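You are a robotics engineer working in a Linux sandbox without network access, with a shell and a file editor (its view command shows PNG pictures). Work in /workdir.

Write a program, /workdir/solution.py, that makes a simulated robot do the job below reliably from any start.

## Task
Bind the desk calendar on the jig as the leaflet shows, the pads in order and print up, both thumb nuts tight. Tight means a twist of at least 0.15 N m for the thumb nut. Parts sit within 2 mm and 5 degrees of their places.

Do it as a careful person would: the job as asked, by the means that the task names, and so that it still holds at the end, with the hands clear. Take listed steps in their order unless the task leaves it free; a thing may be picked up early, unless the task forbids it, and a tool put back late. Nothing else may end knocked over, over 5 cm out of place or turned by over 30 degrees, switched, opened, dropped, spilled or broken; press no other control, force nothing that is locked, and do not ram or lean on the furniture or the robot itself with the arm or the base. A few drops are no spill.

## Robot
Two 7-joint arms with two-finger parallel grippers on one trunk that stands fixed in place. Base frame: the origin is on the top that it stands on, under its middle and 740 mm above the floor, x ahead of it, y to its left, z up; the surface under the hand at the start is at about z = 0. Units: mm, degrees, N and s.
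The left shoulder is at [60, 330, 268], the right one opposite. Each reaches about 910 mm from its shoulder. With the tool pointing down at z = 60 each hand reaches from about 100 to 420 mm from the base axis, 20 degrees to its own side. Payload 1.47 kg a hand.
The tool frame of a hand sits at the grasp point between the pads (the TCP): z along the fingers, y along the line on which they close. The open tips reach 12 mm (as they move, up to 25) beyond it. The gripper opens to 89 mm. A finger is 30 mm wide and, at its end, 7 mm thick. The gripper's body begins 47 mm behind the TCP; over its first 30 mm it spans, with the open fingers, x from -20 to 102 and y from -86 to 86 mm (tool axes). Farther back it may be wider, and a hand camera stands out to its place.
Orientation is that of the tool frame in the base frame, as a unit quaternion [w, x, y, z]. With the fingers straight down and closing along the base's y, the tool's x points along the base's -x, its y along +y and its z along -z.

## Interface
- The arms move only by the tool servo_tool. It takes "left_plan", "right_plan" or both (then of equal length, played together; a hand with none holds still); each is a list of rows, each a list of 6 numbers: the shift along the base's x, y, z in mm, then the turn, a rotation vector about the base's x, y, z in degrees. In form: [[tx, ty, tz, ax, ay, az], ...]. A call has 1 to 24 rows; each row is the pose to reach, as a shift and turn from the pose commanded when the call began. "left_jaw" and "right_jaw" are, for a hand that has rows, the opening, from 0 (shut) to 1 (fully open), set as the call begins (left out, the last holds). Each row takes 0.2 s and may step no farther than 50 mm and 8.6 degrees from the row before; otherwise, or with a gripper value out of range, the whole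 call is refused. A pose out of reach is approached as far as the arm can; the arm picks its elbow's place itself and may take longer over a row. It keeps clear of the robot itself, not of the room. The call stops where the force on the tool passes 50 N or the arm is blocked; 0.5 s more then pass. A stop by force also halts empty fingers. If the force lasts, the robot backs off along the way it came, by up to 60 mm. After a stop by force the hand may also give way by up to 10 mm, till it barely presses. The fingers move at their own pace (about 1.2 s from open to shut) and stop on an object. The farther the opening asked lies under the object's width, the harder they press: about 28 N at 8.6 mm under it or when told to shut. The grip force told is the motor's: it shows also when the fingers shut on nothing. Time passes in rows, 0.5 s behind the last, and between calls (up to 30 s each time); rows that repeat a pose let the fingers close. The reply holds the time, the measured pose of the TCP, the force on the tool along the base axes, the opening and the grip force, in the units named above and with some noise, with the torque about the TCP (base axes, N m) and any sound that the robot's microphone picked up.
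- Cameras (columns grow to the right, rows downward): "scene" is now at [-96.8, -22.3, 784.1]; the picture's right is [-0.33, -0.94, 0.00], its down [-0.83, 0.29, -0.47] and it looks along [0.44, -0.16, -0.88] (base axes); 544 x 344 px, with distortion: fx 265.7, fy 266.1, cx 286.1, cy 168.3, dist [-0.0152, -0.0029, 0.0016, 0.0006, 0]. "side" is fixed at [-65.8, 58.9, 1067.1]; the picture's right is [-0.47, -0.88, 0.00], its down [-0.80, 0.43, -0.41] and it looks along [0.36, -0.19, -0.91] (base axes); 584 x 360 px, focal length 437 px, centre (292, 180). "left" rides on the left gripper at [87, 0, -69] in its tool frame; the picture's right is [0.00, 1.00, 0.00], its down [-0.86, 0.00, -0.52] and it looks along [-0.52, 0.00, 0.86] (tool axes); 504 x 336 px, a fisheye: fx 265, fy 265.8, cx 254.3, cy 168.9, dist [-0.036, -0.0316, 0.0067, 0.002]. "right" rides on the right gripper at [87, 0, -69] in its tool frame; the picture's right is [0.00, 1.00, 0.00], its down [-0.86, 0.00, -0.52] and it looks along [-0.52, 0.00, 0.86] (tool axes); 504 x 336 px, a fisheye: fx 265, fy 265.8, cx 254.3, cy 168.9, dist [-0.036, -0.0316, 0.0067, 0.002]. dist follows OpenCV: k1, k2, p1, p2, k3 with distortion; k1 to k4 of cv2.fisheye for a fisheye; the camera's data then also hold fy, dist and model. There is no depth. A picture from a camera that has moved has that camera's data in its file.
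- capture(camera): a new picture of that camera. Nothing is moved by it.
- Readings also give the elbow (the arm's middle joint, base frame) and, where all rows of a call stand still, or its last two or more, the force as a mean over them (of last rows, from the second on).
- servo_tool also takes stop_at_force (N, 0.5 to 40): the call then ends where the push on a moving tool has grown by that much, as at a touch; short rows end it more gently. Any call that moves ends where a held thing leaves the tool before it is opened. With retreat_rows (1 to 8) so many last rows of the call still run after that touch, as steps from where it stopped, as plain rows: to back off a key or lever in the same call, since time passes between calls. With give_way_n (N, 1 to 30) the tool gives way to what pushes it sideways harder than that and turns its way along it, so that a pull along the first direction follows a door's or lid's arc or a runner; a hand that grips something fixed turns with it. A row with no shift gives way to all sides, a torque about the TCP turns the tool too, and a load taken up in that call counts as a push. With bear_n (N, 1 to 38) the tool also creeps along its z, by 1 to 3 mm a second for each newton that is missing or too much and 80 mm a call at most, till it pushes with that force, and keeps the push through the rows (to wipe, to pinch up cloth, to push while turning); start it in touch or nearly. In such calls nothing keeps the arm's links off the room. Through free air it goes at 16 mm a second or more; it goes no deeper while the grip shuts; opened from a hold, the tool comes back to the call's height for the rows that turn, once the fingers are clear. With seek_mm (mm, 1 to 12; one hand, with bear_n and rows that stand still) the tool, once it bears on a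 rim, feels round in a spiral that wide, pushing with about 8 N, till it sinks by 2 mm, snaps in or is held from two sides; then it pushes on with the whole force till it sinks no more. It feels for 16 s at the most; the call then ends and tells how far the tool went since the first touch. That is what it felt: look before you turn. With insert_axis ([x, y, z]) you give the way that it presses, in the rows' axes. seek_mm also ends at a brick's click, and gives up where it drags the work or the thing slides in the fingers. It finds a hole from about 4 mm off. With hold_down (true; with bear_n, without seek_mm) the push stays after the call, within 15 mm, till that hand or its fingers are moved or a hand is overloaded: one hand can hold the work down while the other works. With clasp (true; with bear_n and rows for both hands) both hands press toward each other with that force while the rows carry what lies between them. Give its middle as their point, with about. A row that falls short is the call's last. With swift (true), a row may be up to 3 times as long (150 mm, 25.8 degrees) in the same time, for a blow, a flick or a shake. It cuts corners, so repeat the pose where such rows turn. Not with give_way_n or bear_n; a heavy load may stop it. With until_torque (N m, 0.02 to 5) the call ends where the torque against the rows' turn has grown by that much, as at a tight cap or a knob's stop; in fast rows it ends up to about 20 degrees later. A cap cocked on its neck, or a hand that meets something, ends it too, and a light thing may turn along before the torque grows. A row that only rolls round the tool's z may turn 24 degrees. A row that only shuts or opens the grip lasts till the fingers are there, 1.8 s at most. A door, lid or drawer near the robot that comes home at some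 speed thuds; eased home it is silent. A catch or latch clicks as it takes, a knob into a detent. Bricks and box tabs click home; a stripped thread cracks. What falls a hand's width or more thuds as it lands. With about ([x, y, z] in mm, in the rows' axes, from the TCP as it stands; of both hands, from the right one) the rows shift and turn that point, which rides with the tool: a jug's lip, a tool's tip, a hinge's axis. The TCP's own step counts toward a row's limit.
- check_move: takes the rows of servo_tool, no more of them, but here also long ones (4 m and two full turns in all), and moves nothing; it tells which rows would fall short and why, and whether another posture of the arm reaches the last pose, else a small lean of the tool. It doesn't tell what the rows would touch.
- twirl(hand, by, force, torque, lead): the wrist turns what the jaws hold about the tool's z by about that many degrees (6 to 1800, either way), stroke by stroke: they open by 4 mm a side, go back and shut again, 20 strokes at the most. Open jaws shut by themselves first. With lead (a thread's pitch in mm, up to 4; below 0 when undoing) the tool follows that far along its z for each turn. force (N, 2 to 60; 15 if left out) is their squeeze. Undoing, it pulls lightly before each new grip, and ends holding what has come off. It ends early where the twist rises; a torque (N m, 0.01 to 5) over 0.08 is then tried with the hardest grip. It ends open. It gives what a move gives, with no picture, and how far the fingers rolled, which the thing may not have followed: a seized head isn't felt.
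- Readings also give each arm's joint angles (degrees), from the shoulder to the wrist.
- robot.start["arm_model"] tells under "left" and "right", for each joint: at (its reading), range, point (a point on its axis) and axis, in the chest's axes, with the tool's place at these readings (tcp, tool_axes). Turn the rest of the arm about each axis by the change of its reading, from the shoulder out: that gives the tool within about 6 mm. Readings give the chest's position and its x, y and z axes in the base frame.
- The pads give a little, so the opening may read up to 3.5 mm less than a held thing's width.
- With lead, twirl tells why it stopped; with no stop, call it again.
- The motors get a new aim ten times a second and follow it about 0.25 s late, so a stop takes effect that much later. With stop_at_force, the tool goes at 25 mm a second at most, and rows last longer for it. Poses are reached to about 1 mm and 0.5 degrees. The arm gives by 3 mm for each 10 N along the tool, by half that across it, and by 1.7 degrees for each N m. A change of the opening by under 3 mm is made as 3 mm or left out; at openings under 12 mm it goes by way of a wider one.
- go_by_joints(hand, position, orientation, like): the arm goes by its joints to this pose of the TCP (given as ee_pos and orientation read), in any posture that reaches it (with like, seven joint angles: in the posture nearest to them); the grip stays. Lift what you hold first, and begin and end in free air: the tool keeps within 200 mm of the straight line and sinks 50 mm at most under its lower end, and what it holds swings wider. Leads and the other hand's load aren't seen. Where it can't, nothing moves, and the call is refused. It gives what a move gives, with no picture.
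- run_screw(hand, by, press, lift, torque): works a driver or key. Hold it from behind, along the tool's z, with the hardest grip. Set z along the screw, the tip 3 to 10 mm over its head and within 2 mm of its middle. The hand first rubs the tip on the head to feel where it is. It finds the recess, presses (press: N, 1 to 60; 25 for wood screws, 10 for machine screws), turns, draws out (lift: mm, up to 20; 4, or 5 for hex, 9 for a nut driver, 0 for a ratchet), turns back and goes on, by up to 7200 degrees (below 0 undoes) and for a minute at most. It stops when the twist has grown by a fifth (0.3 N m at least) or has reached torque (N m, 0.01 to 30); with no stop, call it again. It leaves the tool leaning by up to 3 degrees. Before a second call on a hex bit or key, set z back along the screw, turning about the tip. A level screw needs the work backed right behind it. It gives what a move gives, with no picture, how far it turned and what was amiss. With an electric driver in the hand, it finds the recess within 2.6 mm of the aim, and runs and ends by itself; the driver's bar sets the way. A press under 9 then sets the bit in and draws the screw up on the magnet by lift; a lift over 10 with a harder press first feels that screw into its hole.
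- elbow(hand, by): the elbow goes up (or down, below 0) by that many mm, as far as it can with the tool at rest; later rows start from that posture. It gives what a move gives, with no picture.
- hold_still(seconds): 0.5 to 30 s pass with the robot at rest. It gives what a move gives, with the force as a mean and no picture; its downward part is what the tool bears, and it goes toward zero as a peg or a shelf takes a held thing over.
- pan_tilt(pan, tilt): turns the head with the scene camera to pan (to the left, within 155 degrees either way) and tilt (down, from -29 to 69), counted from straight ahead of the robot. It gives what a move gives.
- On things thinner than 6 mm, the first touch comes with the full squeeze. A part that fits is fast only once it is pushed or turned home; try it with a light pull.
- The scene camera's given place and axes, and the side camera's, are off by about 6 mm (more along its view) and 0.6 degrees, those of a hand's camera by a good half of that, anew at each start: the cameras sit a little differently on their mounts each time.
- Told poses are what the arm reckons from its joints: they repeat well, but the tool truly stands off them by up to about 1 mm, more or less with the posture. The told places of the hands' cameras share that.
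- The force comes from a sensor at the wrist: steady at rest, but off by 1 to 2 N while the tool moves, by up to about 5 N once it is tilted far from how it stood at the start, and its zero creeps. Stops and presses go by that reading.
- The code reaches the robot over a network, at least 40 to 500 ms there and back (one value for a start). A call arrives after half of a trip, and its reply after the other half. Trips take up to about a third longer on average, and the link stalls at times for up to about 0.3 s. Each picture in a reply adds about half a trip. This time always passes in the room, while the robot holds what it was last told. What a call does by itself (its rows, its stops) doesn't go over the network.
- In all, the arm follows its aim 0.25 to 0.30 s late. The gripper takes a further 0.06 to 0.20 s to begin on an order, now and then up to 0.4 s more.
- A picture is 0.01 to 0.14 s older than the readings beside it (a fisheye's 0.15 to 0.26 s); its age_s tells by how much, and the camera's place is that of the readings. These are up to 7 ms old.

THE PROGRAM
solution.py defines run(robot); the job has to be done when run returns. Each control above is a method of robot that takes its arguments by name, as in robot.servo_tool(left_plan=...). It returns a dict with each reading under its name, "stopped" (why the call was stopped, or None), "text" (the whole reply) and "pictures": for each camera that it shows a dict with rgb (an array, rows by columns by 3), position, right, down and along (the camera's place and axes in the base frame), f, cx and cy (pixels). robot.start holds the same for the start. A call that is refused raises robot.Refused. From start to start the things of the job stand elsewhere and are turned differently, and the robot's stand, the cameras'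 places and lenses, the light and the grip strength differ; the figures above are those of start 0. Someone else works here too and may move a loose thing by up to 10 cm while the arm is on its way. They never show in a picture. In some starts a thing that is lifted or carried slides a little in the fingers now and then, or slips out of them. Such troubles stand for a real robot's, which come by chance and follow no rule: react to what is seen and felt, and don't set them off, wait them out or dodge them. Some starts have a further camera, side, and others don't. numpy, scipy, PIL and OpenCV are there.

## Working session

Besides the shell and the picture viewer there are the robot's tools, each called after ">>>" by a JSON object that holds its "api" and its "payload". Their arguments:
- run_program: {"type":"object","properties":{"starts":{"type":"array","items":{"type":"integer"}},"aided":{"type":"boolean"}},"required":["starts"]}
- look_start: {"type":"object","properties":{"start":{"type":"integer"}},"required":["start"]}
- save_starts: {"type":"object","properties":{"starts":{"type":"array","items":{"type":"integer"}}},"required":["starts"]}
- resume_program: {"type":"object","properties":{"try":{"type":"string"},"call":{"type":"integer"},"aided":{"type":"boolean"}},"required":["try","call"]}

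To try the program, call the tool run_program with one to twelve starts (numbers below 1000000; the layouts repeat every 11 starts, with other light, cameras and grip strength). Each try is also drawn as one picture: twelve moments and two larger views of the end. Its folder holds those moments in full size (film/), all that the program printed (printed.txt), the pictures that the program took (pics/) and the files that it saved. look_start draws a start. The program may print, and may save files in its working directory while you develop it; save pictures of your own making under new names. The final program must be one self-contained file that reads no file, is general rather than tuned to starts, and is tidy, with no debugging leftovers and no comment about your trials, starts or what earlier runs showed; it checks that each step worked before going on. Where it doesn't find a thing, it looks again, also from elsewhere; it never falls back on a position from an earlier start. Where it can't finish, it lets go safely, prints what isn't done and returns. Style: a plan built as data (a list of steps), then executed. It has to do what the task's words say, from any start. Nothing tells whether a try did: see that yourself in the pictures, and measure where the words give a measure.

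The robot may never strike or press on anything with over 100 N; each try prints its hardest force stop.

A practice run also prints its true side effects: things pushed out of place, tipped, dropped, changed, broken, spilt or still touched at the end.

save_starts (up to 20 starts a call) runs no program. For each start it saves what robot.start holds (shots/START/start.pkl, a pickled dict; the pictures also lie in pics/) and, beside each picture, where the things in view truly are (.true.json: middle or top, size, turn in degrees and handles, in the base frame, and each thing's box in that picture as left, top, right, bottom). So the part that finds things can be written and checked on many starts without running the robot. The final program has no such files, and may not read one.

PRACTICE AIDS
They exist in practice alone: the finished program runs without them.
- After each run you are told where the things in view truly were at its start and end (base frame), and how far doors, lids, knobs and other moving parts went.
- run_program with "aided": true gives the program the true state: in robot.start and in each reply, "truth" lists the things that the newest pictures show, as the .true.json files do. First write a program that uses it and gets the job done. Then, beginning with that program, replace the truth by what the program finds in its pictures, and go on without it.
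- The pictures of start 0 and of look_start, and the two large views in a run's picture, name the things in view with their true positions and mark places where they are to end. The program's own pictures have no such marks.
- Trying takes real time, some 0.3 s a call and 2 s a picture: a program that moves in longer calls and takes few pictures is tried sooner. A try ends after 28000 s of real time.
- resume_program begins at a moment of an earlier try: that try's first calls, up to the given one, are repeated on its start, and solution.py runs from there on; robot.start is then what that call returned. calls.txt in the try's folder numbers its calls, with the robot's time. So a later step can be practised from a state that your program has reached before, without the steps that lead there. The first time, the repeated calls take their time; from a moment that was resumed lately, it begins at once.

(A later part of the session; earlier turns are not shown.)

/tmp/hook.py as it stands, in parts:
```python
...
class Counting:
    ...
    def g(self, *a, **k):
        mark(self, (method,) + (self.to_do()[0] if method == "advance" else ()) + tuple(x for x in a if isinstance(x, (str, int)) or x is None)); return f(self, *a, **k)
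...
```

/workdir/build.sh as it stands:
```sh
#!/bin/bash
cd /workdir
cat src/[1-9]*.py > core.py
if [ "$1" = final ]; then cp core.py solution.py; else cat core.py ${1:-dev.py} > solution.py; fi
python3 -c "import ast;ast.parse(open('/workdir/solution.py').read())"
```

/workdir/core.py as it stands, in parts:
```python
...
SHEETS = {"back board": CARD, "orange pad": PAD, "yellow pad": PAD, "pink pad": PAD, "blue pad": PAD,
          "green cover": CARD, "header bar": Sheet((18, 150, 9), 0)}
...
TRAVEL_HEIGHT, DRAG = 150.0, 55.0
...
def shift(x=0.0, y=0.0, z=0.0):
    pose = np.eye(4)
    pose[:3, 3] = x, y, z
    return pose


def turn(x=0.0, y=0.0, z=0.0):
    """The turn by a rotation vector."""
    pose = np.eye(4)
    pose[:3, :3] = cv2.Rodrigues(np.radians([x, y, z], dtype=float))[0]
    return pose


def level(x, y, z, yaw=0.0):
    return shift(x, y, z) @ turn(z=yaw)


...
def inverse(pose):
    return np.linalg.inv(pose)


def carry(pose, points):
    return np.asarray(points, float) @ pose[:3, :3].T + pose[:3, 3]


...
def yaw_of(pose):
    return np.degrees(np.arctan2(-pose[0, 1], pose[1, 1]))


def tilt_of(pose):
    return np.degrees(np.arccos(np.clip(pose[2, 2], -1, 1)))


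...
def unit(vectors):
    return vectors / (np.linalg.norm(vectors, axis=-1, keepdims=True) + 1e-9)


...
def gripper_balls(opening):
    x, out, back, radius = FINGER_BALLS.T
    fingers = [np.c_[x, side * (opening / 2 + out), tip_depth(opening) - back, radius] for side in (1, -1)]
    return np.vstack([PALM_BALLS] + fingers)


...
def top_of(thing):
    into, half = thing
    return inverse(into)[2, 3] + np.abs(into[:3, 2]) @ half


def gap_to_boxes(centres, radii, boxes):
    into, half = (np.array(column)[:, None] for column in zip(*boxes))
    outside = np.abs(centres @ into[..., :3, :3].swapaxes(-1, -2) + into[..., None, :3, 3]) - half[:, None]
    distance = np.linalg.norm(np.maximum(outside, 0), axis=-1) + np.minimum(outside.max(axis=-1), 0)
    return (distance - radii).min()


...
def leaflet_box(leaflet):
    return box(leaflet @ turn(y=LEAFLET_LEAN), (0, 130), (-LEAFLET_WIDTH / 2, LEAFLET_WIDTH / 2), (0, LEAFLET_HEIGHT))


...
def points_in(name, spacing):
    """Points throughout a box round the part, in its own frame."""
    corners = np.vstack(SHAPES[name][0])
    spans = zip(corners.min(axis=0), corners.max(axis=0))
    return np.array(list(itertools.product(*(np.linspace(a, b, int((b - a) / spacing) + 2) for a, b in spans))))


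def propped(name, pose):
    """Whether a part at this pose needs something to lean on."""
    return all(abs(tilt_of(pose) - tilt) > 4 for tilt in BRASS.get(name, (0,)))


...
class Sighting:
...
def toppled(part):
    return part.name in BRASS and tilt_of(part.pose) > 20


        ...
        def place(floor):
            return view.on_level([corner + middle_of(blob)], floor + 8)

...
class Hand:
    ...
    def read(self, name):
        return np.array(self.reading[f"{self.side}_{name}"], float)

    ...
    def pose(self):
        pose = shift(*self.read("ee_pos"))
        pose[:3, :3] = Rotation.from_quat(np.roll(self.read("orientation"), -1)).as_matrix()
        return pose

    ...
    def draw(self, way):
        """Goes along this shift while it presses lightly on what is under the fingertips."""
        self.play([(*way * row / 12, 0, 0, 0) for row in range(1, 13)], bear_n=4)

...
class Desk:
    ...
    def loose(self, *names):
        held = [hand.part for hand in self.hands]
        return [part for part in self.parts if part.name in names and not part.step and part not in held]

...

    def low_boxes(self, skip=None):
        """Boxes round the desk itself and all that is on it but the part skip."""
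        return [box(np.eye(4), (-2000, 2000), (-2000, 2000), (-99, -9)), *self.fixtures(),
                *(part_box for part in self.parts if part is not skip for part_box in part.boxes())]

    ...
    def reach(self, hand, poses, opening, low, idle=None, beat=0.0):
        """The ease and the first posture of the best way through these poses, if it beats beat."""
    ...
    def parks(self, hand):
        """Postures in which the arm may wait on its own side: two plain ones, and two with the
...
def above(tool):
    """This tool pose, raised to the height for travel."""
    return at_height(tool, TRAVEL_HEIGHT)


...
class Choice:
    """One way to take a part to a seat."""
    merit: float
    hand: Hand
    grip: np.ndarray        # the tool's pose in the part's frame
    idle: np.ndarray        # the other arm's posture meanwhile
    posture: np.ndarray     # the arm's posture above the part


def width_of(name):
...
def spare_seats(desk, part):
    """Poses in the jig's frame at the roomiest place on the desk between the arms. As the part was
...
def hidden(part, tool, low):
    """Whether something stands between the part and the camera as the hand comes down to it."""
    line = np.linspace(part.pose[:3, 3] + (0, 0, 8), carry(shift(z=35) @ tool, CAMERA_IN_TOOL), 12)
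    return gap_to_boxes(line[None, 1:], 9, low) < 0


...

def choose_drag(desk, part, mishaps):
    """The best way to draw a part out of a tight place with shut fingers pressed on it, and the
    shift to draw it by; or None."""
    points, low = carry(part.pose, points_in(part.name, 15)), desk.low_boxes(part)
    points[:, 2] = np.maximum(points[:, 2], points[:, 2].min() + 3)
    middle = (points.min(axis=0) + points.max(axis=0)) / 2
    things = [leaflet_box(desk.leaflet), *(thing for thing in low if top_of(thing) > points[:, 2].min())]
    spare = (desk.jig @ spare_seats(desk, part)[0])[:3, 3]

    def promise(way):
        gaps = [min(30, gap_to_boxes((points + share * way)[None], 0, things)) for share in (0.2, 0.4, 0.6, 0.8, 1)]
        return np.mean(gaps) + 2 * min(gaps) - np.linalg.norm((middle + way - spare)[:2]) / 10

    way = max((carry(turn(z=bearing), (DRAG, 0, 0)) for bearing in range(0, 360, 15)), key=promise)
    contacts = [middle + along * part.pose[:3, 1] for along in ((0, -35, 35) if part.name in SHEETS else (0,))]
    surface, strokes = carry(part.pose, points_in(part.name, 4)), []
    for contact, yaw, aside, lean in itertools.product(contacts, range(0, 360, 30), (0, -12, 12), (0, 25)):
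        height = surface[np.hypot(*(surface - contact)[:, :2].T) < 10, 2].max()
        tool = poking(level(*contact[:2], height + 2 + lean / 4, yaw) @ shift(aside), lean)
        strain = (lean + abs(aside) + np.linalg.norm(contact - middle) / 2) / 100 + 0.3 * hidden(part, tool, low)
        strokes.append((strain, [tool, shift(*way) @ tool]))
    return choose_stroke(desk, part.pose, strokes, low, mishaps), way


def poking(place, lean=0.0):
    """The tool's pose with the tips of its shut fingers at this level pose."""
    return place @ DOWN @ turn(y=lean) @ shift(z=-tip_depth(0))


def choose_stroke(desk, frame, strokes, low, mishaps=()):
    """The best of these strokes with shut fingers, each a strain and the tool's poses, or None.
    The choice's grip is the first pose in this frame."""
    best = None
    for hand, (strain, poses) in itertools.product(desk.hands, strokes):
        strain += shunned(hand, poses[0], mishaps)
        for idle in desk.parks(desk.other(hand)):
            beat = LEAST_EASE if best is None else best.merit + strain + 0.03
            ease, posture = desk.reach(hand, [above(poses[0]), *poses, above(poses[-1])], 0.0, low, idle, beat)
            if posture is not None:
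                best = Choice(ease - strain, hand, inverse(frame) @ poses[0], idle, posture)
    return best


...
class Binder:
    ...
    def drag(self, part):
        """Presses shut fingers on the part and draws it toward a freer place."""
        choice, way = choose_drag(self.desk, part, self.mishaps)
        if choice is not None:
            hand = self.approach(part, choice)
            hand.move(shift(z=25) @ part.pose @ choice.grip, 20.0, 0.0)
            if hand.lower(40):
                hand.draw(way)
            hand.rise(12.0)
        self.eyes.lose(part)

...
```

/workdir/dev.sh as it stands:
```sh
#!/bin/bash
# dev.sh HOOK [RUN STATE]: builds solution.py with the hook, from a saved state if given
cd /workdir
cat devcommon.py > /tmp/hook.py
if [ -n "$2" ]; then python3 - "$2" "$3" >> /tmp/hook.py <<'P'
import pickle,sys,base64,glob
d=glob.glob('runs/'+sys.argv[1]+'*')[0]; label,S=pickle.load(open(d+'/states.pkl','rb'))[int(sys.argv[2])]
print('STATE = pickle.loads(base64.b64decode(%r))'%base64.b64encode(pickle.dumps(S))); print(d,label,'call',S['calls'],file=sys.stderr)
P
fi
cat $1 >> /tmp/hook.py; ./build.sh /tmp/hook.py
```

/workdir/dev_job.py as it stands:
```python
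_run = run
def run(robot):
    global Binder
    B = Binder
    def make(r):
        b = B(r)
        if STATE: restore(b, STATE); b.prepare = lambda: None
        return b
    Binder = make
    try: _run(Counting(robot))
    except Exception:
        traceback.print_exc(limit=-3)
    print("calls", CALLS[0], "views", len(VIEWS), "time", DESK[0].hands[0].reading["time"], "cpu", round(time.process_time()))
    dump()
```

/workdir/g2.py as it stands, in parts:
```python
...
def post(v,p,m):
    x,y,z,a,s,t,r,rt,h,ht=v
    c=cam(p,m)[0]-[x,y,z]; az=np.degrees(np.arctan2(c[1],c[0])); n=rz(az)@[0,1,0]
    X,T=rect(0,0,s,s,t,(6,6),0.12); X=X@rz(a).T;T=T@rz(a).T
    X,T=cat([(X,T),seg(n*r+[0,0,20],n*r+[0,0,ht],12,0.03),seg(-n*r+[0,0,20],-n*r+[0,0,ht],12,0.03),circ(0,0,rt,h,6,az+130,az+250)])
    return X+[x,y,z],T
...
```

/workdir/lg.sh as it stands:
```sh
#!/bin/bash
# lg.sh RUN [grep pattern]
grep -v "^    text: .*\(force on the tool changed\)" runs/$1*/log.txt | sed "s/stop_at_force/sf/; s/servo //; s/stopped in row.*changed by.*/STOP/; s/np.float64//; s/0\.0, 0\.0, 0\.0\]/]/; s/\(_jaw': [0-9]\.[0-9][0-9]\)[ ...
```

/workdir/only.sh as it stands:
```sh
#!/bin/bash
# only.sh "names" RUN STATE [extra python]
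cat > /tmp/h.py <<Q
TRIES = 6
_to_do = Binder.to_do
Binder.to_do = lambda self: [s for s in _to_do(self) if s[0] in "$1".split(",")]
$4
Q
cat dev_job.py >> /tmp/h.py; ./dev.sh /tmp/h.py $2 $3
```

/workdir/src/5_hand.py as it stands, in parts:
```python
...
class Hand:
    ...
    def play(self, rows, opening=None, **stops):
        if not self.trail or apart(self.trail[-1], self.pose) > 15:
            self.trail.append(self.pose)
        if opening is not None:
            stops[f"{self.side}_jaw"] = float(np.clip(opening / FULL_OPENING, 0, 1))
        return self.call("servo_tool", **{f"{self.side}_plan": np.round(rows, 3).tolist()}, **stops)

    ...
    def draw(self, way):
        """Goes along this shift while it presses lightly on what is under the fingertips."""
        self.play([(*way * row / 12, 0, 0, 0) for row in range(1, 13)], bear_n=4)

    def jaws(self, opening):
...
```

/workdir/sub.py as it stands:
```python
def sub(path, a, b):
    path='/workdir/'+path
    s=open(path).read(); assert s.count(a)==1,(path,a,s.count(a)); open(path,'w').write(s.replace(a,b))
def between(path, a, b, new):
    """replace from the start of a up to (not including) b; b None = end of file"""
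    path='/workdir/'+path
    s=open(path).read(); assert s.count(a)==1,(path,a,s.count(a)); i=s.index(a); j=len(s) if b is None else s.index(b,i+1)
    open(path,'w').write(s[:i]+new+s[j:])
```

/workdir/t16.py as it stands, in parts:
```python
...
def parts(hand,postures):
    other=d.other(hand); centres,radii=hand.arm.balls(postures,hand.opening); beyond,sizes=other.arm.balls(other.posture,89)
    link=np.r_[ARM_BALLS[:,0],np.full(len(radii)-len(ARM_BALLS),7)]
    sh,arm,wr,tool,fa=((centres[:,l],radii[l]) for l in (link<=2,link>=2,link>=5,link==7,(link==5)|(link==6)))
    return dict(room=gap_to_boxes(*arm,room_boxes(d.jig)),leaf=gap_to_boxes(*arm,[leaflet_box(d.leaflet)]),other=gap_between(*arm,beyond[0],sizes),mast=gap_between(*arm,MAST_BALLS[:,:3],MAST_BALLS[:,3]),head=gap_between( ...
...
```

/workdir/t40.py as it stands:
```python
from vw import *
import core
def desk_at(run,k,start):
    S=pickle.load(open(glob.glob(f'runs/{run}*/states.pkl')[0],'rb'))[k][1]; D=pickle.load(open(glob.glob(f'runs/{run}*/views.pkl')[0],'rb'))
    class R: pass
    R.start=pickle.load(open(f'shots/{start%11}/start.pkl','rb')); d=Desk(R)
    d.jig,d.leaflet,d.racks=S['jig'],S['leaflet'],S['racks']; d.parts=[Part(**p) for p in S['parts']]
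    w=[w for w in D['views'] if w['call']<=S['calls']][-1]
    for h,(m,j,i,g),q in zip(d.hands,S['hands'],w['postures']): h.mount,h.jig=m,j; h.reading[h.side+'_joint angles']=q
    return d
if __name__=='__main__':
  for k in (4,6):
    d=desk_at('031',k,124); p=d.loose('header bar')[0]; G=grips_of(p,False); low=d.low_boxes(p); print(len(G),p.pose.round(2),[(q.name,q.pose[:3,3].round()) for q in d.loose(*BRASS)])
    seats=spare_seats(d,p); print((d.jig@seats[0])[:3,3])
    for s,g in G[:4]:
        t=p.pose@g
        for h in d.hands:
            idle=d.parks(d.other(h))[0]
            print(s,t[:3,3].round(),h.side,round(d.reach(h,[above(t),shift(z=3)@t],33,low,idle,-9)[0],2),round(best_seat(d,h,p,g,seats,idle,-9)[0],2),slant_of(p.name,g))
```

```bash
cd /workdir; ./dev.sh dev_job.py; ./lg.sh 045_start146 "." 165 | awk '/===== 2/,/===== 4/' | grep -v "hold_still\|capture" | head -50
```

```text
===== 2 ('drag',) call 78 cpu 7 wall 253
79 174s go_by l   -> (336.7 -198.1 150.2 | -0.2 25.1 -0.2) F [-0.4, -0.1, 0.2] M [0.03, -0.08, 0.01] o 88.7 
    fit locate binding post (346.6 -214.3 7.2 | 180.0 84.0 -38.1) d [ 0.84 -1.14 -0.02  0.   -0.    0.26] shown 1.00 sup 0.95 open 0.00 miss 0.23
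    seen binding post (346.6 -214.3 7.2 | 180.0 84.0 -38.1) grain 0.96 sup 0.95
82 177s l (6, [0.7, -1.0, -81.9, -0.0, 0.0, 0.2]) {'left_jaw': 0.0} -> (337.8 -198.6 67.8 | -0.0 25.2 -0.1) F [-0.6, -0.1, 0.1] M [0.03, -0.08, 0.01] o 0.0 
83 183s l (24, [0.0, 0.0, -34.1, ]) {'sf': 3.0} -> (337.8 -198.9 34.0 | -0.0 25.2 -0.1) F [-0.4, -0.1, 0.4] M [0.02, -0.06, 0.01] o 0.0 
84 184s l (6, [0.0, 0.3, -6.2, ]) {'sf': 3.0} -> (338.0 -198.8 33.8 | -0.0 25.2 -0.1) F [-0.3, 0.2, 0.9] M [0.02, -0.07, 0.01] o 0.0 STOP
85 187s l (12, [38.9, 38.9, 0.0, ]) {'bear_n': 4} -> (369.1 -164.2 28.7 | -0.6 25.3 -0.5) F [-3.7, -3.2, 7.4] M [-0.01, -0.03, 0.01] o 0.0 
86 191s l (12, [0.0, 0.0, 121.3, ])  -> (370.6 -159.8 144.8 | -0.0 25.2 -0.1) F [-0.5, -0.1, 0.0] M [0.03, -0.08, 0.0] o 0.0 
87 192s go_by l   -> (347.5 -214.1 219.5 | 0.0 -0.1 0.0) F [-0.4, -0.2, 0.8] M [0.02, -0.06, 0.01] o 0.0 
89 197s l (11, [0.0, 0.0, 0.0, ]) {'left_jaw': 1.0} -> (346.8 -214.2 219.4 | 0.0 0.0 -0.1) F [-0.4, -0.3, 0.3] M [0.05, -0.05, 0.01] o 88.7 
91 204s go_by l   -> (345.8 -214.3 139.9 | -0.1 -0.1 135.1) F [-0.3, -0.4, 0.2] M [0.05, -0.03, 0.01] o 88.7 
    seen binding post (345.9 -213.4 7.2 | 180.0 84.0 -37.8) grain 0.85 sup 0.98
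    seen binding post (320.1 -209.1 7.2 | -180.0 84.0 140.7) grain 0.89 sup 0.85
    choose binding post (320.1 -209.1 7.2 | -180.0 84.0 140.7) None
    choose binding post (320.1 -209.1 7.2 | -180.0 84.0 140.7) None
    choose binding post (345.9 -213.4 7.2 | 180.0 84.0 -37.8) None
    choose binding post (345.9 -213.4 7.2 | 180.0 84.0 -37.8) None
===== 3 ('drag',) call 93 cpu 12 wall 317
94 210s go_by l   -> (345.7 190.3 208.0 | -1.7 -0.5 141.9) F [-0.2, -0.4, 0.6] M [0.04, -0.03, 0.01] o 88.7 
95 212s go_by l   -> (385.4 387.3 230.5 | 0.1 -0.0 -169.7) F [-0.4, -0.2, 0.5] M [0.03, -0.06, 0.0] o 88.7 
97 216s go_by r   -> (320.9 -188.9 150.2 | 0.3 25.1 120.3) F [0.2, 0.0, -0.6] M [-0.03, 0.03, -0.05] o 88.7 
    fit locate binding post (345.5 -213.4 7.2 | 180.0 84.0 -38.3) d [-0.41 -0.07 -0.06  0.   -0.   -0.55] shown 1.00 sup 0.93 open 0.00 miss 0.32
    seen binding post (345.5 -213.4 7.2 | 180.0 84.0 -38.3) grain 0.90 sup 0.93
100 220s r (6, [-0.3, 0.1, -82.5, 0.1, -0.3, -0.7]) {'right_jaw': 0.0} -> (320.9 -189.1 67.6 | -0.3 24.9 119.1) F [0.2, 0.0, -0.3] M [-0.01, 0.04, -0.03] o 0.0 
101 226s r (24, [0.0, 0.0, -34.1, ]) {'sf': 3.0} -> (321.1 -188.8 33.9 | -0.3 24.9 119.2) F [0.4, 0.2, 0.3] M [0.01, 0.04, -0.03] o 0.0 
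102 227s r (6, [-0.2, -0.3, -6.3, -0.0, -0.0, -0.1]) {'sf': 3.0} -> (320.9 -188.6 33.1 | -0.3 24.9 119.1) F [0.7, 0.3, -0.2] M [-0.04, 0.06, -0.05] o 0.0 STOP
103 230s r (12, [38.9, 38.9, 0.0, ]) {'bear_n': 4} -> (360.9 -153.1 28.0 | -0.1 24.9 119.3) F [-2.0, -1.7, 4.5] M [-0.08, 0.12, -0.03] o 0.0 
104 233s r (12, [0.0, 0.0, 122.0, ])  -> (360.9 -152.6 148.5 | -0.3 24.9 119.2) F [0.3, 0.0, -0.6] M [-0.04, 0.05, -0.05] o 0.0 
105 235s go_by r   -> (345.8 -213.5 220.1 | -0.3 -0.2 89.8) F [0.2, 0.2, -0.5] M [-0.03, 0.02, -0.02] o 0.0 
107 240s r (11, [0.0, 0.0, 0.0, ]) {'right_jaw': 1.0} -> (345.9 -213.3 219.7 | -0.2 -0.0 89.8) F [0.0, 0.3, -0.6] M [-0.03, 0.0, -0.02] o 88.7 
109 250s go_by r   -> (345.3 -213.3 140.2 | -0.1 0.0 -135.0) F [0.2, 0.1, -0.2] M [-0.01, 0.03, -0.02] o 88.7 
    seen binding post (344.7 -214.3 7.2 | -180.0 84.0 -37.7) grain 0.81 sup 0.93
    seen binding post (316.7 -207.7 7.2 | 180.0 84.0 140.7) grain 0.84 sup 0.95
    choose binding post (316.7 -207.7 7.2 | 180.0 84.0 140.7) None
    choose binding post (316.7 -207.7 7.2 | 180.0 84.0 140.7) None
    choose binding post (344.7 -214.3 7.2 | -180.0 84.0 -37.7) None
    choose binding post (344.7 -214.3 7.2 | -180.0 84.0 -37.7) None
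===== 4 ('drag',) call 111 cpu 32 wall 415
```

```bash
cd /workdir; cat > /tmp/e.py <<'E'
from sub import sub
sub('src/5_hand.py','''        """Goes along this shift while it presses lightly on what is under the fingertips."""
        self.play([(*way * row / 12, 0, 0, 0) for row in range(1, 13)], bear_n=4)
''','''        """Presses lightly on what is under the fingertips, and goes along this shift as it does."""
        self.play([(*way * max(row, 0) / 14, 0, 0, 0) for row in range(-4, 15)], bear_n=4)
''')
E
python3 /tmp/e.py; ./only.sh "binding post" 045_start146 2 'LOOKS=30
_d=Binder.drag; N=[0]
def _dd(self,part):
    N[0]+=1
    if N[0]>3: raise Defeat("enough")
    _d(self,part)
Binder.drag=_dd
def _no(self,*a): raise Defeat("takeable")
Binder.take=_no
Binder.stand_clear=lambda self: None'
```

```text
runs/045_start146 ('drag',) call 78
```

>>> {"api": "resume_program", "payload": {"try": "045_start146", "call": 78, "aided": true}}

```text
start 146: the program ran to its end; ended at 280 s after 44 calls; force stops 0; side effects: none; picture: runs/046_start146/film.png
truly, at the start (base frame, mm): back board middle [274.0, -367.0, 19.0], turned -96.0 degrees; orange pad middle [214.0, 265.0, 20.0], turned -71.0 degrees; yellow pad middle [366.0, -377.0, 20.0], turned -96.0 degrees; pink pad middle [390.0, 326.0, 20.0], turned -71.0 degrees; blue pad middle [181.0, -356.0, 20.0], turned -96.0 degrees; green cover middle [302.0, 296.0, 19.0], turned -71.0 degrees; walnut header bar middle [310.0, 41.0, 5.0], turned 17.0 degrees; binding post middle [314.0, -203.0, 25.0], turned -112.0 degrees; binding post middle [351.0, -219.0, 25.0], turned 144.0 degrees; thumb nut middle [167.0, -57.0, 7.0], turned 129.0 degrees; thumb nut middle [295.0, -121.0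, 7.0], turned 90.0 degrees; leaflet middle [541.0, -60.0, 133.0], turned -90.0 degrees; pocket notebook middle [547.0, -530.0, 6.0], turned -86.0 degrees; pad board middle [274.0, -367.0, 9.0], turned -96.0 degrees; scented candle middle [557.0, -10.0, 600.0], turned -81.0 degrees; scented candle middle [558.0, 102.0, 600.0], turned -99.0 degrees
truly, at the end (base frame, mm): back board middle [274.0, -367.0, 19.0], turned -96.0 degrees; orange pad middle [214.0, 265.0, 20.0], turned -71.0 degrees; yellow pad middle [366.0, -377.0, 20.0], turned -96.0 degrees; pink pad middle [390.0, 326.0, 20.0], turned -71.0 degrees; blue pad middle [181.0, -356.0, 20.0], turned -96.0 degrees; green cover middle [302.0, 296.0, 19.0], turned -71.0 degrees; walnut header bar middle [310.0, 41.0, 5.0], turned 17.0 degrees; binding post middle [335.0, -226.0, 5.0], turned -129.0 degrees; binding post middle [331.0, -196.0, 5.0], turned -39.0 degrees; thumb nut middle [167.0, -57.0, 7.0], turned 129.0 degrees; thumb nut middle [295.0, -121.0, 7.0], turned 90.0 degrees; pad board middle [274.0, -367.0, 9.0], turned -96.0 degrees; leaflet middle [541.0, -60.0, 133.0], turned -90.0 degrees; pocket notebook middle [547.0, -530.0, 6.0], turned -86.0 degrees
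Giving up: enough.
Not yet bound: binding post, binding post.
calls 122 views 9 time 280.0 cpu 16
```

```bash
cd /workdir; ./lg.sh 046_start146 "bear|STOP|seen|'sf'" 165 | head -30; ls runs/046_start146/pics | head -40 | tr '\n' ' '
```

```text
    seen binding post (346.8 -214.0 7.2 | -180.0 84.0 -37.9) grain 0.96 sup 0.98
83 181s l (24, [0.0, 0.0, -34.1, ]) {'sf': 3.0} -> (336.9 -198.6 34.2 | -0.1 25.2 0.4) F [-0.3, -0.1, 0.3] M [0.02, -0.06, 0.02] o 0.0 
84 182s l (5, [-0.1, 0.4, -5.7, ]) {'sf': 3.0} -> (337.1 -198.6 33.9 | -0.1 25.2 0.4) F [-0.5, 0.1, 0.3] M [0.01, -0.08, 0.03] o 0.0 STOP
85 187s l (19, [38.9, 38.9, 0.0, ]) {'bear_n': 4} -> (369.5 -163.7 28.4 | -0.6 25.3 -0.0) F [-3.4, -3.2, 7.1] M [-0.01, -0.02, 0.0] o 0.0 
    seen binding post (345.4 -214.1 7.3 | 180.0 84.0 -37.9) grain 0.85 sup 1.00
    seen binding post (315.5 -207.2 7.3 | -180.0 84.0 141.6) grain 0.90 sup 0.92
    seen binding post (346.8 -214.7 7.2 | 180.0 84.0 -38.3) grain 0.95 sup 0.93
98 219s l (24, [0.0, 0.0, -34.1, ]) {'sf': 3.0} -> (332.2 -190.9 34.5 | 0.2 25.0 59.5) F [-0.4, -0.3, 0.3] M [0.09, -0.08, 0.03] o 0.0 
99 221s l (6, [0.6, 0.4, -6.1, ]) {'sf': 3.0} -> (332.5 -190.8 33.1 | 0.2 25.0 59.5) F [-0.5, -0.1, 1.0] M [0.09, -0.09, 0.03] o 0.0 STOP
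100 225s l (19, [38.9, 38.9, 0.0, ]) {'bear_n': 4} -> (367.2 -159.9 28.5 | 0.0 25.5 59.2) F [-4.2, -3.5, 9.7] M [0.04, 0.02, 0.03] o 0.0 
    seen binding post (315.1 -210.0 7.2 | -180.0 84.0 140.7) grain 0.91 sup 1.00
    seen binding post (346.4 -213.1 7.3 | -180.0 84.0 -38.4) grain 0.85 sup 0.91
    seen binding post (346.7 -213.5 7.2 | -180.0 84.0 -38.3) grain 0.92 sup 0.97
113 257s l (24, [0.0, 0.0, -34.1, ]) {'sf': 3.0} -> (333.2 -188.2 32.6 | -0.1 0.1 -119.9) F [-0.2, -0.3, 0.3] M [0.05, -0.02, 0.01] o 0.0 STOP
114 262s l (19, [38.9, 38.9, 0.0, ]) {'bear_n': 4} -> (372.0 -151.3 24.3 | 0.1 -0.1 -120.0) F [-2.7, -2.0, 5.1] M [0.08, -0.03, 0.03] o 0.0 
    seen binding post (315.5 -210.1 7.2 | -180.0 84.0 140.9) grain 0.87 sup 0.99
    seen binding post (350.3 -210.7 7.2 | 180.0 84.0 -39.0) grain 0.86 sup 0.99
100_left.json 100_left.png 103_left.json 103_left.png 114_left.json 114_left.png 118_left.json 118_left.png 121_left.json 121_left.png 132_left.json 132_left.png 136_left.json 136_left.png 139_left.json 139_left.png 149_left.json 149_left.png 152_left.json 152_left.png 
```

```bash
cd /workdir; for f in runs/*/log.txt; do grep -B3 -A14 "===== .*'drag'" $f | grep -E "choose|bear_n|seen|drag" | sed "s/np.float64//" | awk -v f=$f '/drag/{print f, $0; n=0; next} /choose/{last=$0; next} /bear_n/{b=1; next} /seen/{ print "     ", substr($0,1,70) }' ; done | head -70; grep -h "slipped" runs/0[2-4]*/printed.txt | sort | uniq -c
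```

```text
runs/025_start122/log.txt ===== 1 ('drag',) call 155 cpu 14 wall 441
          seen back board (226.2 -184.5 0.2 | 0.0 0.0 2.9) grain 0.90 sup 0.
          seen back board (636.4 -391.5 11.6 | 0.8 32.0 0.6) grain 1.42 sup 
runs/025_start122/log.txt ===== 6 ('drag',) call 596 cpu 556 wall 2553
runs/026_start122/log.txt ===== 1 ('drag',) call 152 cpu 7 wall 12
          seen back board (226.1 -184.5 0.2 | 0.0 0.0 2.9) grain 0.90 sup 0.
          seen header bar (277.3 -122.3 0.0 | 0.0 0.0 1.5) grain 1.27 sup 0.
runs/027_start124/log.txt ===== 21 ('drag',) call 620 cpu 584 wall 2201
runs/029_start124/log.txt ===== 1 ('drag',) call 508 cpu 195 wall 1369
          seen header bar (277.2 -121.2 0.0 | 0.0 0.0 1.1) grain 1.36 sup 0.
runs/029_start124/log.txt ===== 4 ('drag',) call 613 cpu 288 wall 1715
runs/030_start124/log.txt ===== 1 ('drag',) call 406 cpu 23 wall 59
          seen header bar (268.8 -122.5 9.0 | -1.6 89.7 -0.4) grain 1.10 sup
runs/030_start124/log.txt ===== 3 ('drag',) call 420 cpu 37 wall 123
          seen header bar (268.5 -122.8 8.5 | -44.9 -89.5 -133.9) grain 0.88
      !!! TROUBLE the header bar does not lie as it was last seen
runs/030_start124/log.txt ===== 5 ('drag',) call 423 cpu 47 wall 152
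          seen header bar (269.1 -122.3 9.0 | -1.6 89.7 -0.4) grain 1.10 sup
runs/030_start124/log.txt ===== 7 ('drag',) call 436 cpu 60 wall 213
runs/031_start124/log.txt ===== 1 ('drag',) call 403 cpu 8 wall 14
          seen header bar (268.8 -122.8 8.9 | -179.7 89.8 -178.3) grain 0.87
          seen header bar (269.8 -77.4 9.0 | -179.7 89.9 -178.3) grain 1.11 
runs/031_start124/log.txt ===== 2 ('drag',) call 413 cpu 25 wall 91
          seen header bar (269.4 -77.4 8.9 | 0.3 89.9 1.7) grain 0.89 sup 0.
          seen header bar (270.8 -37.9 8.9 | -179.7 89.9 -178.3) grain 1.12 
runs/031_start124/log.txt ===== 3 ('drag',) call 426 cpu 48 wall 174
          seen header bar (270.4 -37.7 8.6 | -129.2 89.6 -127.7) grain 0.88 
          seen header bar (291.0 -1.0 9.0 | -179.6 89.8 -178.4) grain 1.09 s
runs/031_start124/log.txt ===== 4 ('drag',) call 439 cpu 79 wall 280
          seen header bar (291.2 -0.9 8.2 | 23.9 89.2 25.3) grain 0.86 sup 0
          seen header bar (324.5 37.8 9.0 | -179.5 89.6 1.5) grain 1.15 sup 
runs/031_start124/log.txt ===== 6 ('drag',) call 449 cpu 118 wall 393
          seen header bar (324.6 38.0 9.1 | 34.7 89.7 -144.2) grain 0.85 sup
          seen header bar (347.5 80.1 8.9 | 0.5 89.5 -178.5) grain 1.16 sup 
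          seen binding post (306.3 -131.2 46.5 | 180.0 25.0 -155.3) grain 1.
runs/035_start133/log.txt ===== 3 ('drag',) call 184 cpu 30 wall 158
          seen binding post (306.9 -130.6 45.7 | -179.9 23.3 -161.5) grain 0
          seen binding post (309.4 -132.8 39.8 | -179.8 42.3 -171.5) grain 0
runs/035_start133/log.txt ===== 4 ('drag',) call 197 cpu 34 wall 215
          seen binding post (310.2 -133.9 39.6 | 180.0 41.9 -171.9) grain 1.
          seen binding post (310.3 -221.7 39.5 | 180.0 42.1 178.4) grain 0.9
          seen binding post (308.2 -134.2 39.7 | 180.0 43.6 -170.6) grain 1.
runs/035_start133/log.txt ===== 7 ('drag',) call 226 cpu 46 wall 297
          seen binding post (305.6 -220.4 45.9 | -178.8 30.7 179.5) grain 0.
runs/038_start129/log.txt ===== 3 ('drag',) call 452 cpu 6 wall 1179
          seen thumb nut (360.8 -179.4 11.4 | 1.3 90.0 0.0) grain 0.92 sup 1
runs/045_start146/log.txt ===== 2 ('drag',) call 78 cpu 7 wall 253
          seen binding post (346.6 -214.3 7.2 | 180.0 84.0 -38.1) grain 0.96
runs/045_start146/log.txt ===== 3 ('drag',) call 93 cpu 12 wall 317
          seen binding post (345.5 -213.4 7.2 | 180.0 84.0 -38.3) grain 0.90
runs/045_start146/log.txt ===== 4 ('drag',) call 111 cpu 32 wall 415
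          seen binding post (346.8 -214.3 7.2 | -180.0 84.0 -37.3) grain 0.9
runs/045_start146/log.txt ===== 5 ('drag',) call 129 cpu 40 wall 502
          seen binding post (346.1 -214.2 7.2 | -180.0 84.0 -37.4) grain 0.9
runs/046_start146/log.txt ===== 1 ('drag',) call 78 cpu 1 wall 28
          seen binding post (346.8 -214.0 7.2 | -180.0 84.0 -37.9) grain 0.9
runs/046_start146/log.txt ===== 2 ('drag',) call 93 cpu 5 wall 73
          seen binding post (346.8 -214.7 7.2 | 180.0 84.0 -38.3) grain 0.95
runs/046_start146/log.txt ===== 3 ('drag',) call 108 cpu 11 wall 114
          seen binding post (346.7 -213.5 7.2 | -180.0 84.0 -38.3) grain 0.9
      5 Setback: the back board slipped out of the fingers.
     14 Setback: the binding post slipped out of the fingers.
      5 Setback: the blue pad slipped out of the fingers.
      6 Setback: the green cover slipped out of the fingers.
      2 Setback: the header bar slipped out of the fingers.
      4 Setback: the orange pad slipped out of the fingers.
      2 Setback: the pink pad slipped out of the fingers.
     10 Setback: the thumb nut slipped out of the fingers.
      5 Setback: the yellow pad slipped out of the fingers.
      1 While clearing away: the binding post slipped out of the fingers.
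```

```bash
cd /workdir; cat > /tmp/e.py <<'E'
from sub import sub
s=open('src/7a_grips.py').read()
a=s.index('def choose_drag'); b=s.index('def poking')
s=s[:a]+'''def choose_drag(desk, part, mishaps):
    """The best way to get a part out of a tight place with shut fingers, or None. They are pressed on
    the part and draw it along; a lying post would roll under them, so that is pushed where there is room."""
    points, low = carry(part.pose, points_in(part.name, 15)), desk.low_boxes(part)
    points[:, 2] = np.maximum(points[:, 2], points[:, 2].min() + 3)
    middle = (points.min(axis=0) + points.max(axis=0)) / 2
    things = [leaflet_box(desk.leaflet), *(thing for thing in low if top_of(thing) > points[:, 2].min())]
    spare = (desk.jig @ spare_seats(desk, part)[0])[:3, 3]

    def promise(way):
        gaps = [min(30, gap_to_boxes((points + share * way)[None], 0, things)) for share in (0.2, 0.4, 0.6, 0.8, 1)]
        return np.mean(gaps) + 2 * min(gaps) - np.linalg.norm((middle + way - spare)[:2]) / 10

    ways = sorted((carry(turn(z=bearing), (DRAG, 0, 0)) for bearing in range(0, 360, 15)), key=promise, reverse=True)
    lying = part.name == "binding post" and toppled(part) and not propped(part.name, part.pose)
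    shoves = [((promise(ways[0]) - promise(way)) / 60 + strain, poses)
              for way in ways if lying for strain, poses in pushes(part, middle, way)]
    return (choose_stroke(desk, part.pose, shoves, low, mishaps)
            or choose_stroke(desk, part.pose, pulls(part, middle, ways[0], low), low, mishaps))


def pushes(part, middle, way):
    """Strokes that begin behind the part, and push it this way with the fingers' flat or their edge."""
    points, bearing = carry(part.pose, points_in(part.name, 15)), np.degrees(np.arctan2(way[1], way[0]))
    behind = ((points - middle) @ unit(way)).min()
    for yaw, room, strain in ((90, 13, 0.0), (-90, 13, 0.0), (0, 21, 0.1), (180, 21, 0.1)):
        x, y, _ = middle + (behind - room) * unit(way)
        tool = poking(level(x, y, points[:, 2].min() + 3, bearing + yaw))
        yield strain, [shift(*share * way) @ tool for share in (0, 0.5, 1)]


def pulls(part, middle, way, low):
    """Strokes that begin on top of the part, and draw it this way."""
    contacts = [middle + along * part.pose[:3, 1] for along in ((0, -35, 35) if part.name in SHEETS else (0,))]
    surface, strokes = carry(part.pose, points_in(part.name, 4)), []
    for contact, yaw, aside, lean in itertools.product(contacts, range(0, 360, 30), (0, -12, 12), (0, 25)):
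        height = surface[np.hypot(*(surface - contact)[:, :2].T) < 10, 2].max()
        tool = poking(level(*contact[:2], height + 2 + lean / 4, yaw) @ shift(aside), lean)
        strain = (lean + abs(aside) + np.linalg.norm(contact - middle) / 2) / 100 + 0.3 * hidden(part, tool, low)
        strokes.append((strain, [tool, shift(*way) @ tool]))
    return strokes


'''+s[b:]
open('src/7a_grips.py','w').write(s)
sub('src/7a_grips.py','''best = Choice(ease - strain, hand, inverse(frame) @ poses[0], idle, posture)''','''best = Choice(ease - strain, hand, inverse(frame) @ poses[0], idle, posture, (poses[-1] - poses[0])[:3, 3])''')
sub('src/7a_grips.py','''    posture: np.ndarray     # the arm's posture above the part
''','''    posture: np.ndarray     # the arm's posture above the part
    way: np.ndarray = None  # for a stroke, the shift from its beginning to its end
''')
sub('src/8_job.py','''        """Presses shut fingers on the part and draws it toward a freer place."""
        choice, way = choose_drag(self.desk, part, self.mishaps)''','''        """Sets shut fingers down on the part or behind it, and draws it toward a freer place."""
        choice = choose_drag(self.desk, part, self.mishaps)''')
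sub('src/8_job.py','hand.draw(way)','hand.draw(choice.way)')
E
python3 /tmp/e.py; cat src/[1-9]*.py > core.py; awk 'length>120{print FILENAME": "FNR}' src/*.py; cat > t49.py <<'E'
from t40 import *
import time
d=desk_at('045',2,146)
for p in d.loose('binding post'):
    t=time.time(); c=choose_drag(d,p,[]); T=p.pose@c.grip
    print(p.pose[:3,3].round(),p.pose[:3,2].round(2),c.hand.side,round(c.merit,2),T[:3,3].round(),round(yaw_of(T)),c.way.round(),round(time.time()-t,1))
E
python3 t49.py
```

```text
src/7a_grips.py: 256
[ 346. -213.    7.] [-0.78  0.62 -0.1 ] left 0.75 [ 337. -198.   43.] 0 [39. 39.  0.] 2.0
[ 318. -207.    7.] [ 0.77 -0.63 -0.1 ] right 0.74 [ 342. -232.   43.] -60 [-53. -14.   0.] 2.3
```

```bash
cd /workdir; cat >> t49.py <<'E'
p=d.loose('binding post')[0]; print(tilt_of(p.pose),toppled(p),propped(p.name,p.pose))
low=d.low_boxes(p); pts=carry(p.pose,points_in(p.name,15)); mid=(pts.min(0)+pts.max(0))/2; print(mid,pts[:,2].min())
for b in range(0,360,45):
    way=carry(turn(z=b),(55,0,0)); g=gripper_balls(0)
    print(b,[round(gap_to_boxes(np.array([carry(q,g[:,:3]) for q in poses]),g[:,3],low),1) for s,poses in pushes(p,mid,way)],[round(d.reach(d.hands[0],[above(poses[0]),*poses],0,low,d.parks(d.hands[1])[0],-9)[0],2) for s,poses in pushes(p,mid,way)])
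E
python3 t49.py; grep -n "" src/7a_grips.py | sed -n 256p
```

```text
[ 346. -213.    7.] [-0.78  0.62 -0.1 ] left 0.75 [ 337. -198.   43.] 0 [39. 39.  0.] 2.0
[ 318. -207.    7.] [ 0.77 -0.63 -0.1 ] right 0.74 [ 342. -232.   43.] -60 [-53. -14.   0.] 2.8
96.00000000000001 True False
[ 326.26 -197.71    4.59] -4.989264268450564
0 [np.float64(-5.8), np.float64(-5.8), np.float64(-3.0), np.float64(-3.0)] [np.float64(-0.82), np.float64(-0.82), np.float64(-0.43), np.float64(-0.43)]
45 [np.float64(-4.1), np.float64(-4.1), np.float64(-4.1), np.float64(-4.1)] [np.float64(-0.59), np.float64(-0.59), np.float64(-0.59), np.float64(-0.59)]
90 [np.float64(-5.4), np.float64(-5.4), np.float64(-5.4), np.float64(-5.4)] [np.float64(-0.76), np.float64(-0.76), np.float64(-0.76), np.float64(-0.76)]
135 [np.float64(-5.4), np.float64(-5.4), np.float64(-2.0), np.float64(-2.0)] [np.float64(-0.77), np.float64(-0.77), np.float64(-0.29), np.float64(-0.29)]
180 [np.float64(-1.9), np.float64(-1.9), np.float64(-3.0), np.float64(-3.0)] [np.float64(-0.27), np.float64(-0.27), np.float64(-0.44), np.float64(-0.44)]
225 [np.float64(-4.2), np.float64(-4.2), np.float64(-5.8), np.float64(-5.8)] [np.float64(-0.6), np.float64(-0.6), np.float64(-0.83), np.float64(-0.83)]
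270 [np.float64(-4.7), np.float64(-4.7), np.float64(-4.7), np.float64(-4.7)] [np.float64(-0.67), np.float64(-0.67), np.float64(-0.67), np.float64(-0.67)]
315 [np.float64(-5.0), np.float64(-5.0), np.float64(-2.3), np.float64(-2.3)] [np.float64(-0.71), np.float64(-0.71), np.float64(-0.33), np.float64(-0.33)]
256:                best = Choice(ease - strain, hand, inverse(frame) @ poses[0], idle, posture, (poses[-1] - poses[0])[:3, 3])
```

```bash
cd /workdir; cat > /tmp/e.py <<'E'
from sub import sub
sub('src/6_space.py','''    def low_boxes(self, skip=None):
        """Boxes round the desk itself and all that is on it but the part skip."""''','''    def low_boxes(self, *skipped):
        """Boxes round the desk itself and all that is on it but the skipped parts."""''')
sub('src/6_space.py','if part is not skip for','if part not in skipped for')
sub('src/7a_grips.py','''    lying = part.name == "binding post" and toppled(part) and not propped(part.name, part.pose)
    shoves = [((promise(ways[0]) - promise(way)) / 60 + strain, poses)
              for way in ways if lying for strain, poses in pushes(part, middle, way)]
    return (choose_stroke(desk, part.pose, shoves, low, mishaps)
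''','''    lying = [post for post in desk.loose("binding post") if toppled(post) and not propped(post.name, post.pose)]
    shoves = [((promise(ways[0]) - promise(way)) / 60 + strain, poses)
              for way in ways if part in lying for strain, poses in pushes(part, middle, way, low)]
    return (choose_stroke(desk, part.pose, shoves, desk.low_boxes(*lying), mishaps)
''')
sub('src/7a_grips.py','''def pushes(part, middle, way):''','''def pushes(part, middle, way, low):''')
sub('src/7a_grips.py','''    behind = ((points - middle) @ unit(way)).min()
''','''    behind, gripper = ((points - middle) @ unit(way)).min(), gripper_balls(0)
''')
sub('src/7a_grips.py','''        tool = poking(level(x, y, points[:, 2].min() + 3, bearing + yaw))
        yield strain, [shift(*share * way) @ tool for share in (0, 0.5, 1)]
''','''        tool = poking(level(x, y, part.pose[2, 3] - 3, bearing + yaw))
        if gap_to_boxes(carry(tool, gripper[:, :3])[None], gripper[:, 3], low) > 3:
            yield strain, [shift(*share * way) @ tool for share in (0, 0.5, 1)]
''')
sub('src/7a_grips.py','''                best = Choice(ease - strain, hand, inverse(frame) @ poses[0], idle, posture, (poses[-1] - poses[0])[:3, 3])''','''                way = (poses[-1] - poses[0])[:3, 3]
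                best = Choice(ease - strain, hand, inverse(frame) @ poses[0], idle, posture, way)''')
E
python3 /tmp/e.py; cat src/[1-9]*.py > core.py; awk 'length>120{print FILENAME": "FNR}' src/*.py; head -7 t49.py > /tmp/t.py; cp /tmp/t.py t49.py; python3 t49.py; ./only.sh "binding post" 045_start146 2 'LOOKS=30
_d=Binder.drag; N=[0]
def _dd(self,part):
    N[0]+=1
    if N[0]>3: raise Defeat("enough")
    _d(self,part)
Binder.drag=_dd
def _no(self,*a): raise Defeat("takeable")
Binder.take=_no
Binder.stand_clear=lambda self: None'
```

```text
[ 346. -213.    7.] [-0.78  0.62 -0.1 ] left 0.95 [ 301. -212.   29.] 120 [48. 28.  0.] 0.6
[ 318. -207.    7.] [ 0.77 -0.63 -0.1 ] left 1.0 [ 369. -214.   29.] 105 [-53. -14.   0.] 0.7
96.00000000000001 True False
runs/045_start146 ('drag',) call 78
```

>>> {"api": "resume_program", "payload": {"try": "045_start146", "call": 78, "aided": true}}

```text
start 146: the program ran to its end; ended at 202 s after 14 calls; force stops 0; side effects: none; picture: runs/047_start146/film.png
truly, at the start (base frame, mm): back board middle [274.0, -367.0, 19.0], turned -96.0 degrees; orange pad middle [214.0, 265.0, 20.0], turned -71.0 degrees; yellow pad middle [366.0, -377.0, 20.0], turned -96.0 degrees; pink pad middle [390.0, 326.0, 20.0], turned -71.0 degrees; blue pad middle [181.0, -356.0, 20.0], turned -96.0 degrees; green cover middle [302.0, 296.0, 19.0], turned -71.0 degrees; walnut header bar middle [310.0, 41.0, 5.0], turned 17.0 degrees; binding post middle [314.0, -203.0, 25.0], turned -112.0 degrees; binding post middle [351.0, -219.0, 25.0], turned 144.0 degrees; thumb nut middle [167.0, -57.0, 7.0], turned 129.0 degrees; thumb nut middle [295.0, -121.0, 7.0], turned 90.0 degrees; leaflet middle [541.0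, -60.0, 133.0], turned -90.0 degrees; pocket notebook middle [547.0, -530.0, 6.0], turned -86.0 degrees; pad board middle [274.0, -367.0, 9.0], turned -96.0 degrees; scented candle middle [557.0, -10.0, 600.0], turned -81.0 degrees; scented candle middle [558.0, 102.0, 600.0], turned -99.0 degrees
truly, at the end (base frame, mm): back board middle [274.0, -367.0, 19.0], turned -96.0 degrees; orange pad middle [214.0, 265.0, 20.0], turned -71.0 degrees; yellow pad middle [366.0, -377.0, 20.0], turned -96.0 degrees; pink pad middle [390.0, 326.0, 20.0], turned -71.0 degrees; blue pad middle [181.0, -356.0, 20.0], turned -96.0 degrees; green cover middle [302.0, 296.0, 19.0], turned -71.0 degrees; walnut header bar middle [310.0, 41.0, 5.0], turned 17.0 degrees; binding post middle [369.0, -211.0, 5.0], turned -179.0 degrees; binding post middle [362.0, -173.0, 5.0], turned -35.0 degrees; thumb nut middle [167.0, -57.0, 7.0], turned 129.0 degrees; thumb nut middle [295.0, -121.0, 7.0], turned 90.0 degrees; pad board middle [274.0, -367.0, 9.0], turned -96.0 degrees; leaflet middle [541.0, -60.0, 133.0], turned -90.0 degrees; pocket notebook middle [547.0, -530.0, 6.0], turned -86.0 degrees
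Giving up: takeable.
Not yet bound: binding post, binding post.
calls 92 views 3 time 201.3 cpu 5
```

```bash
cd /workdir; rm -rf src_047; cp -r src src_047; ./dev.sh dev_job.py
```

```text
(no output)
```

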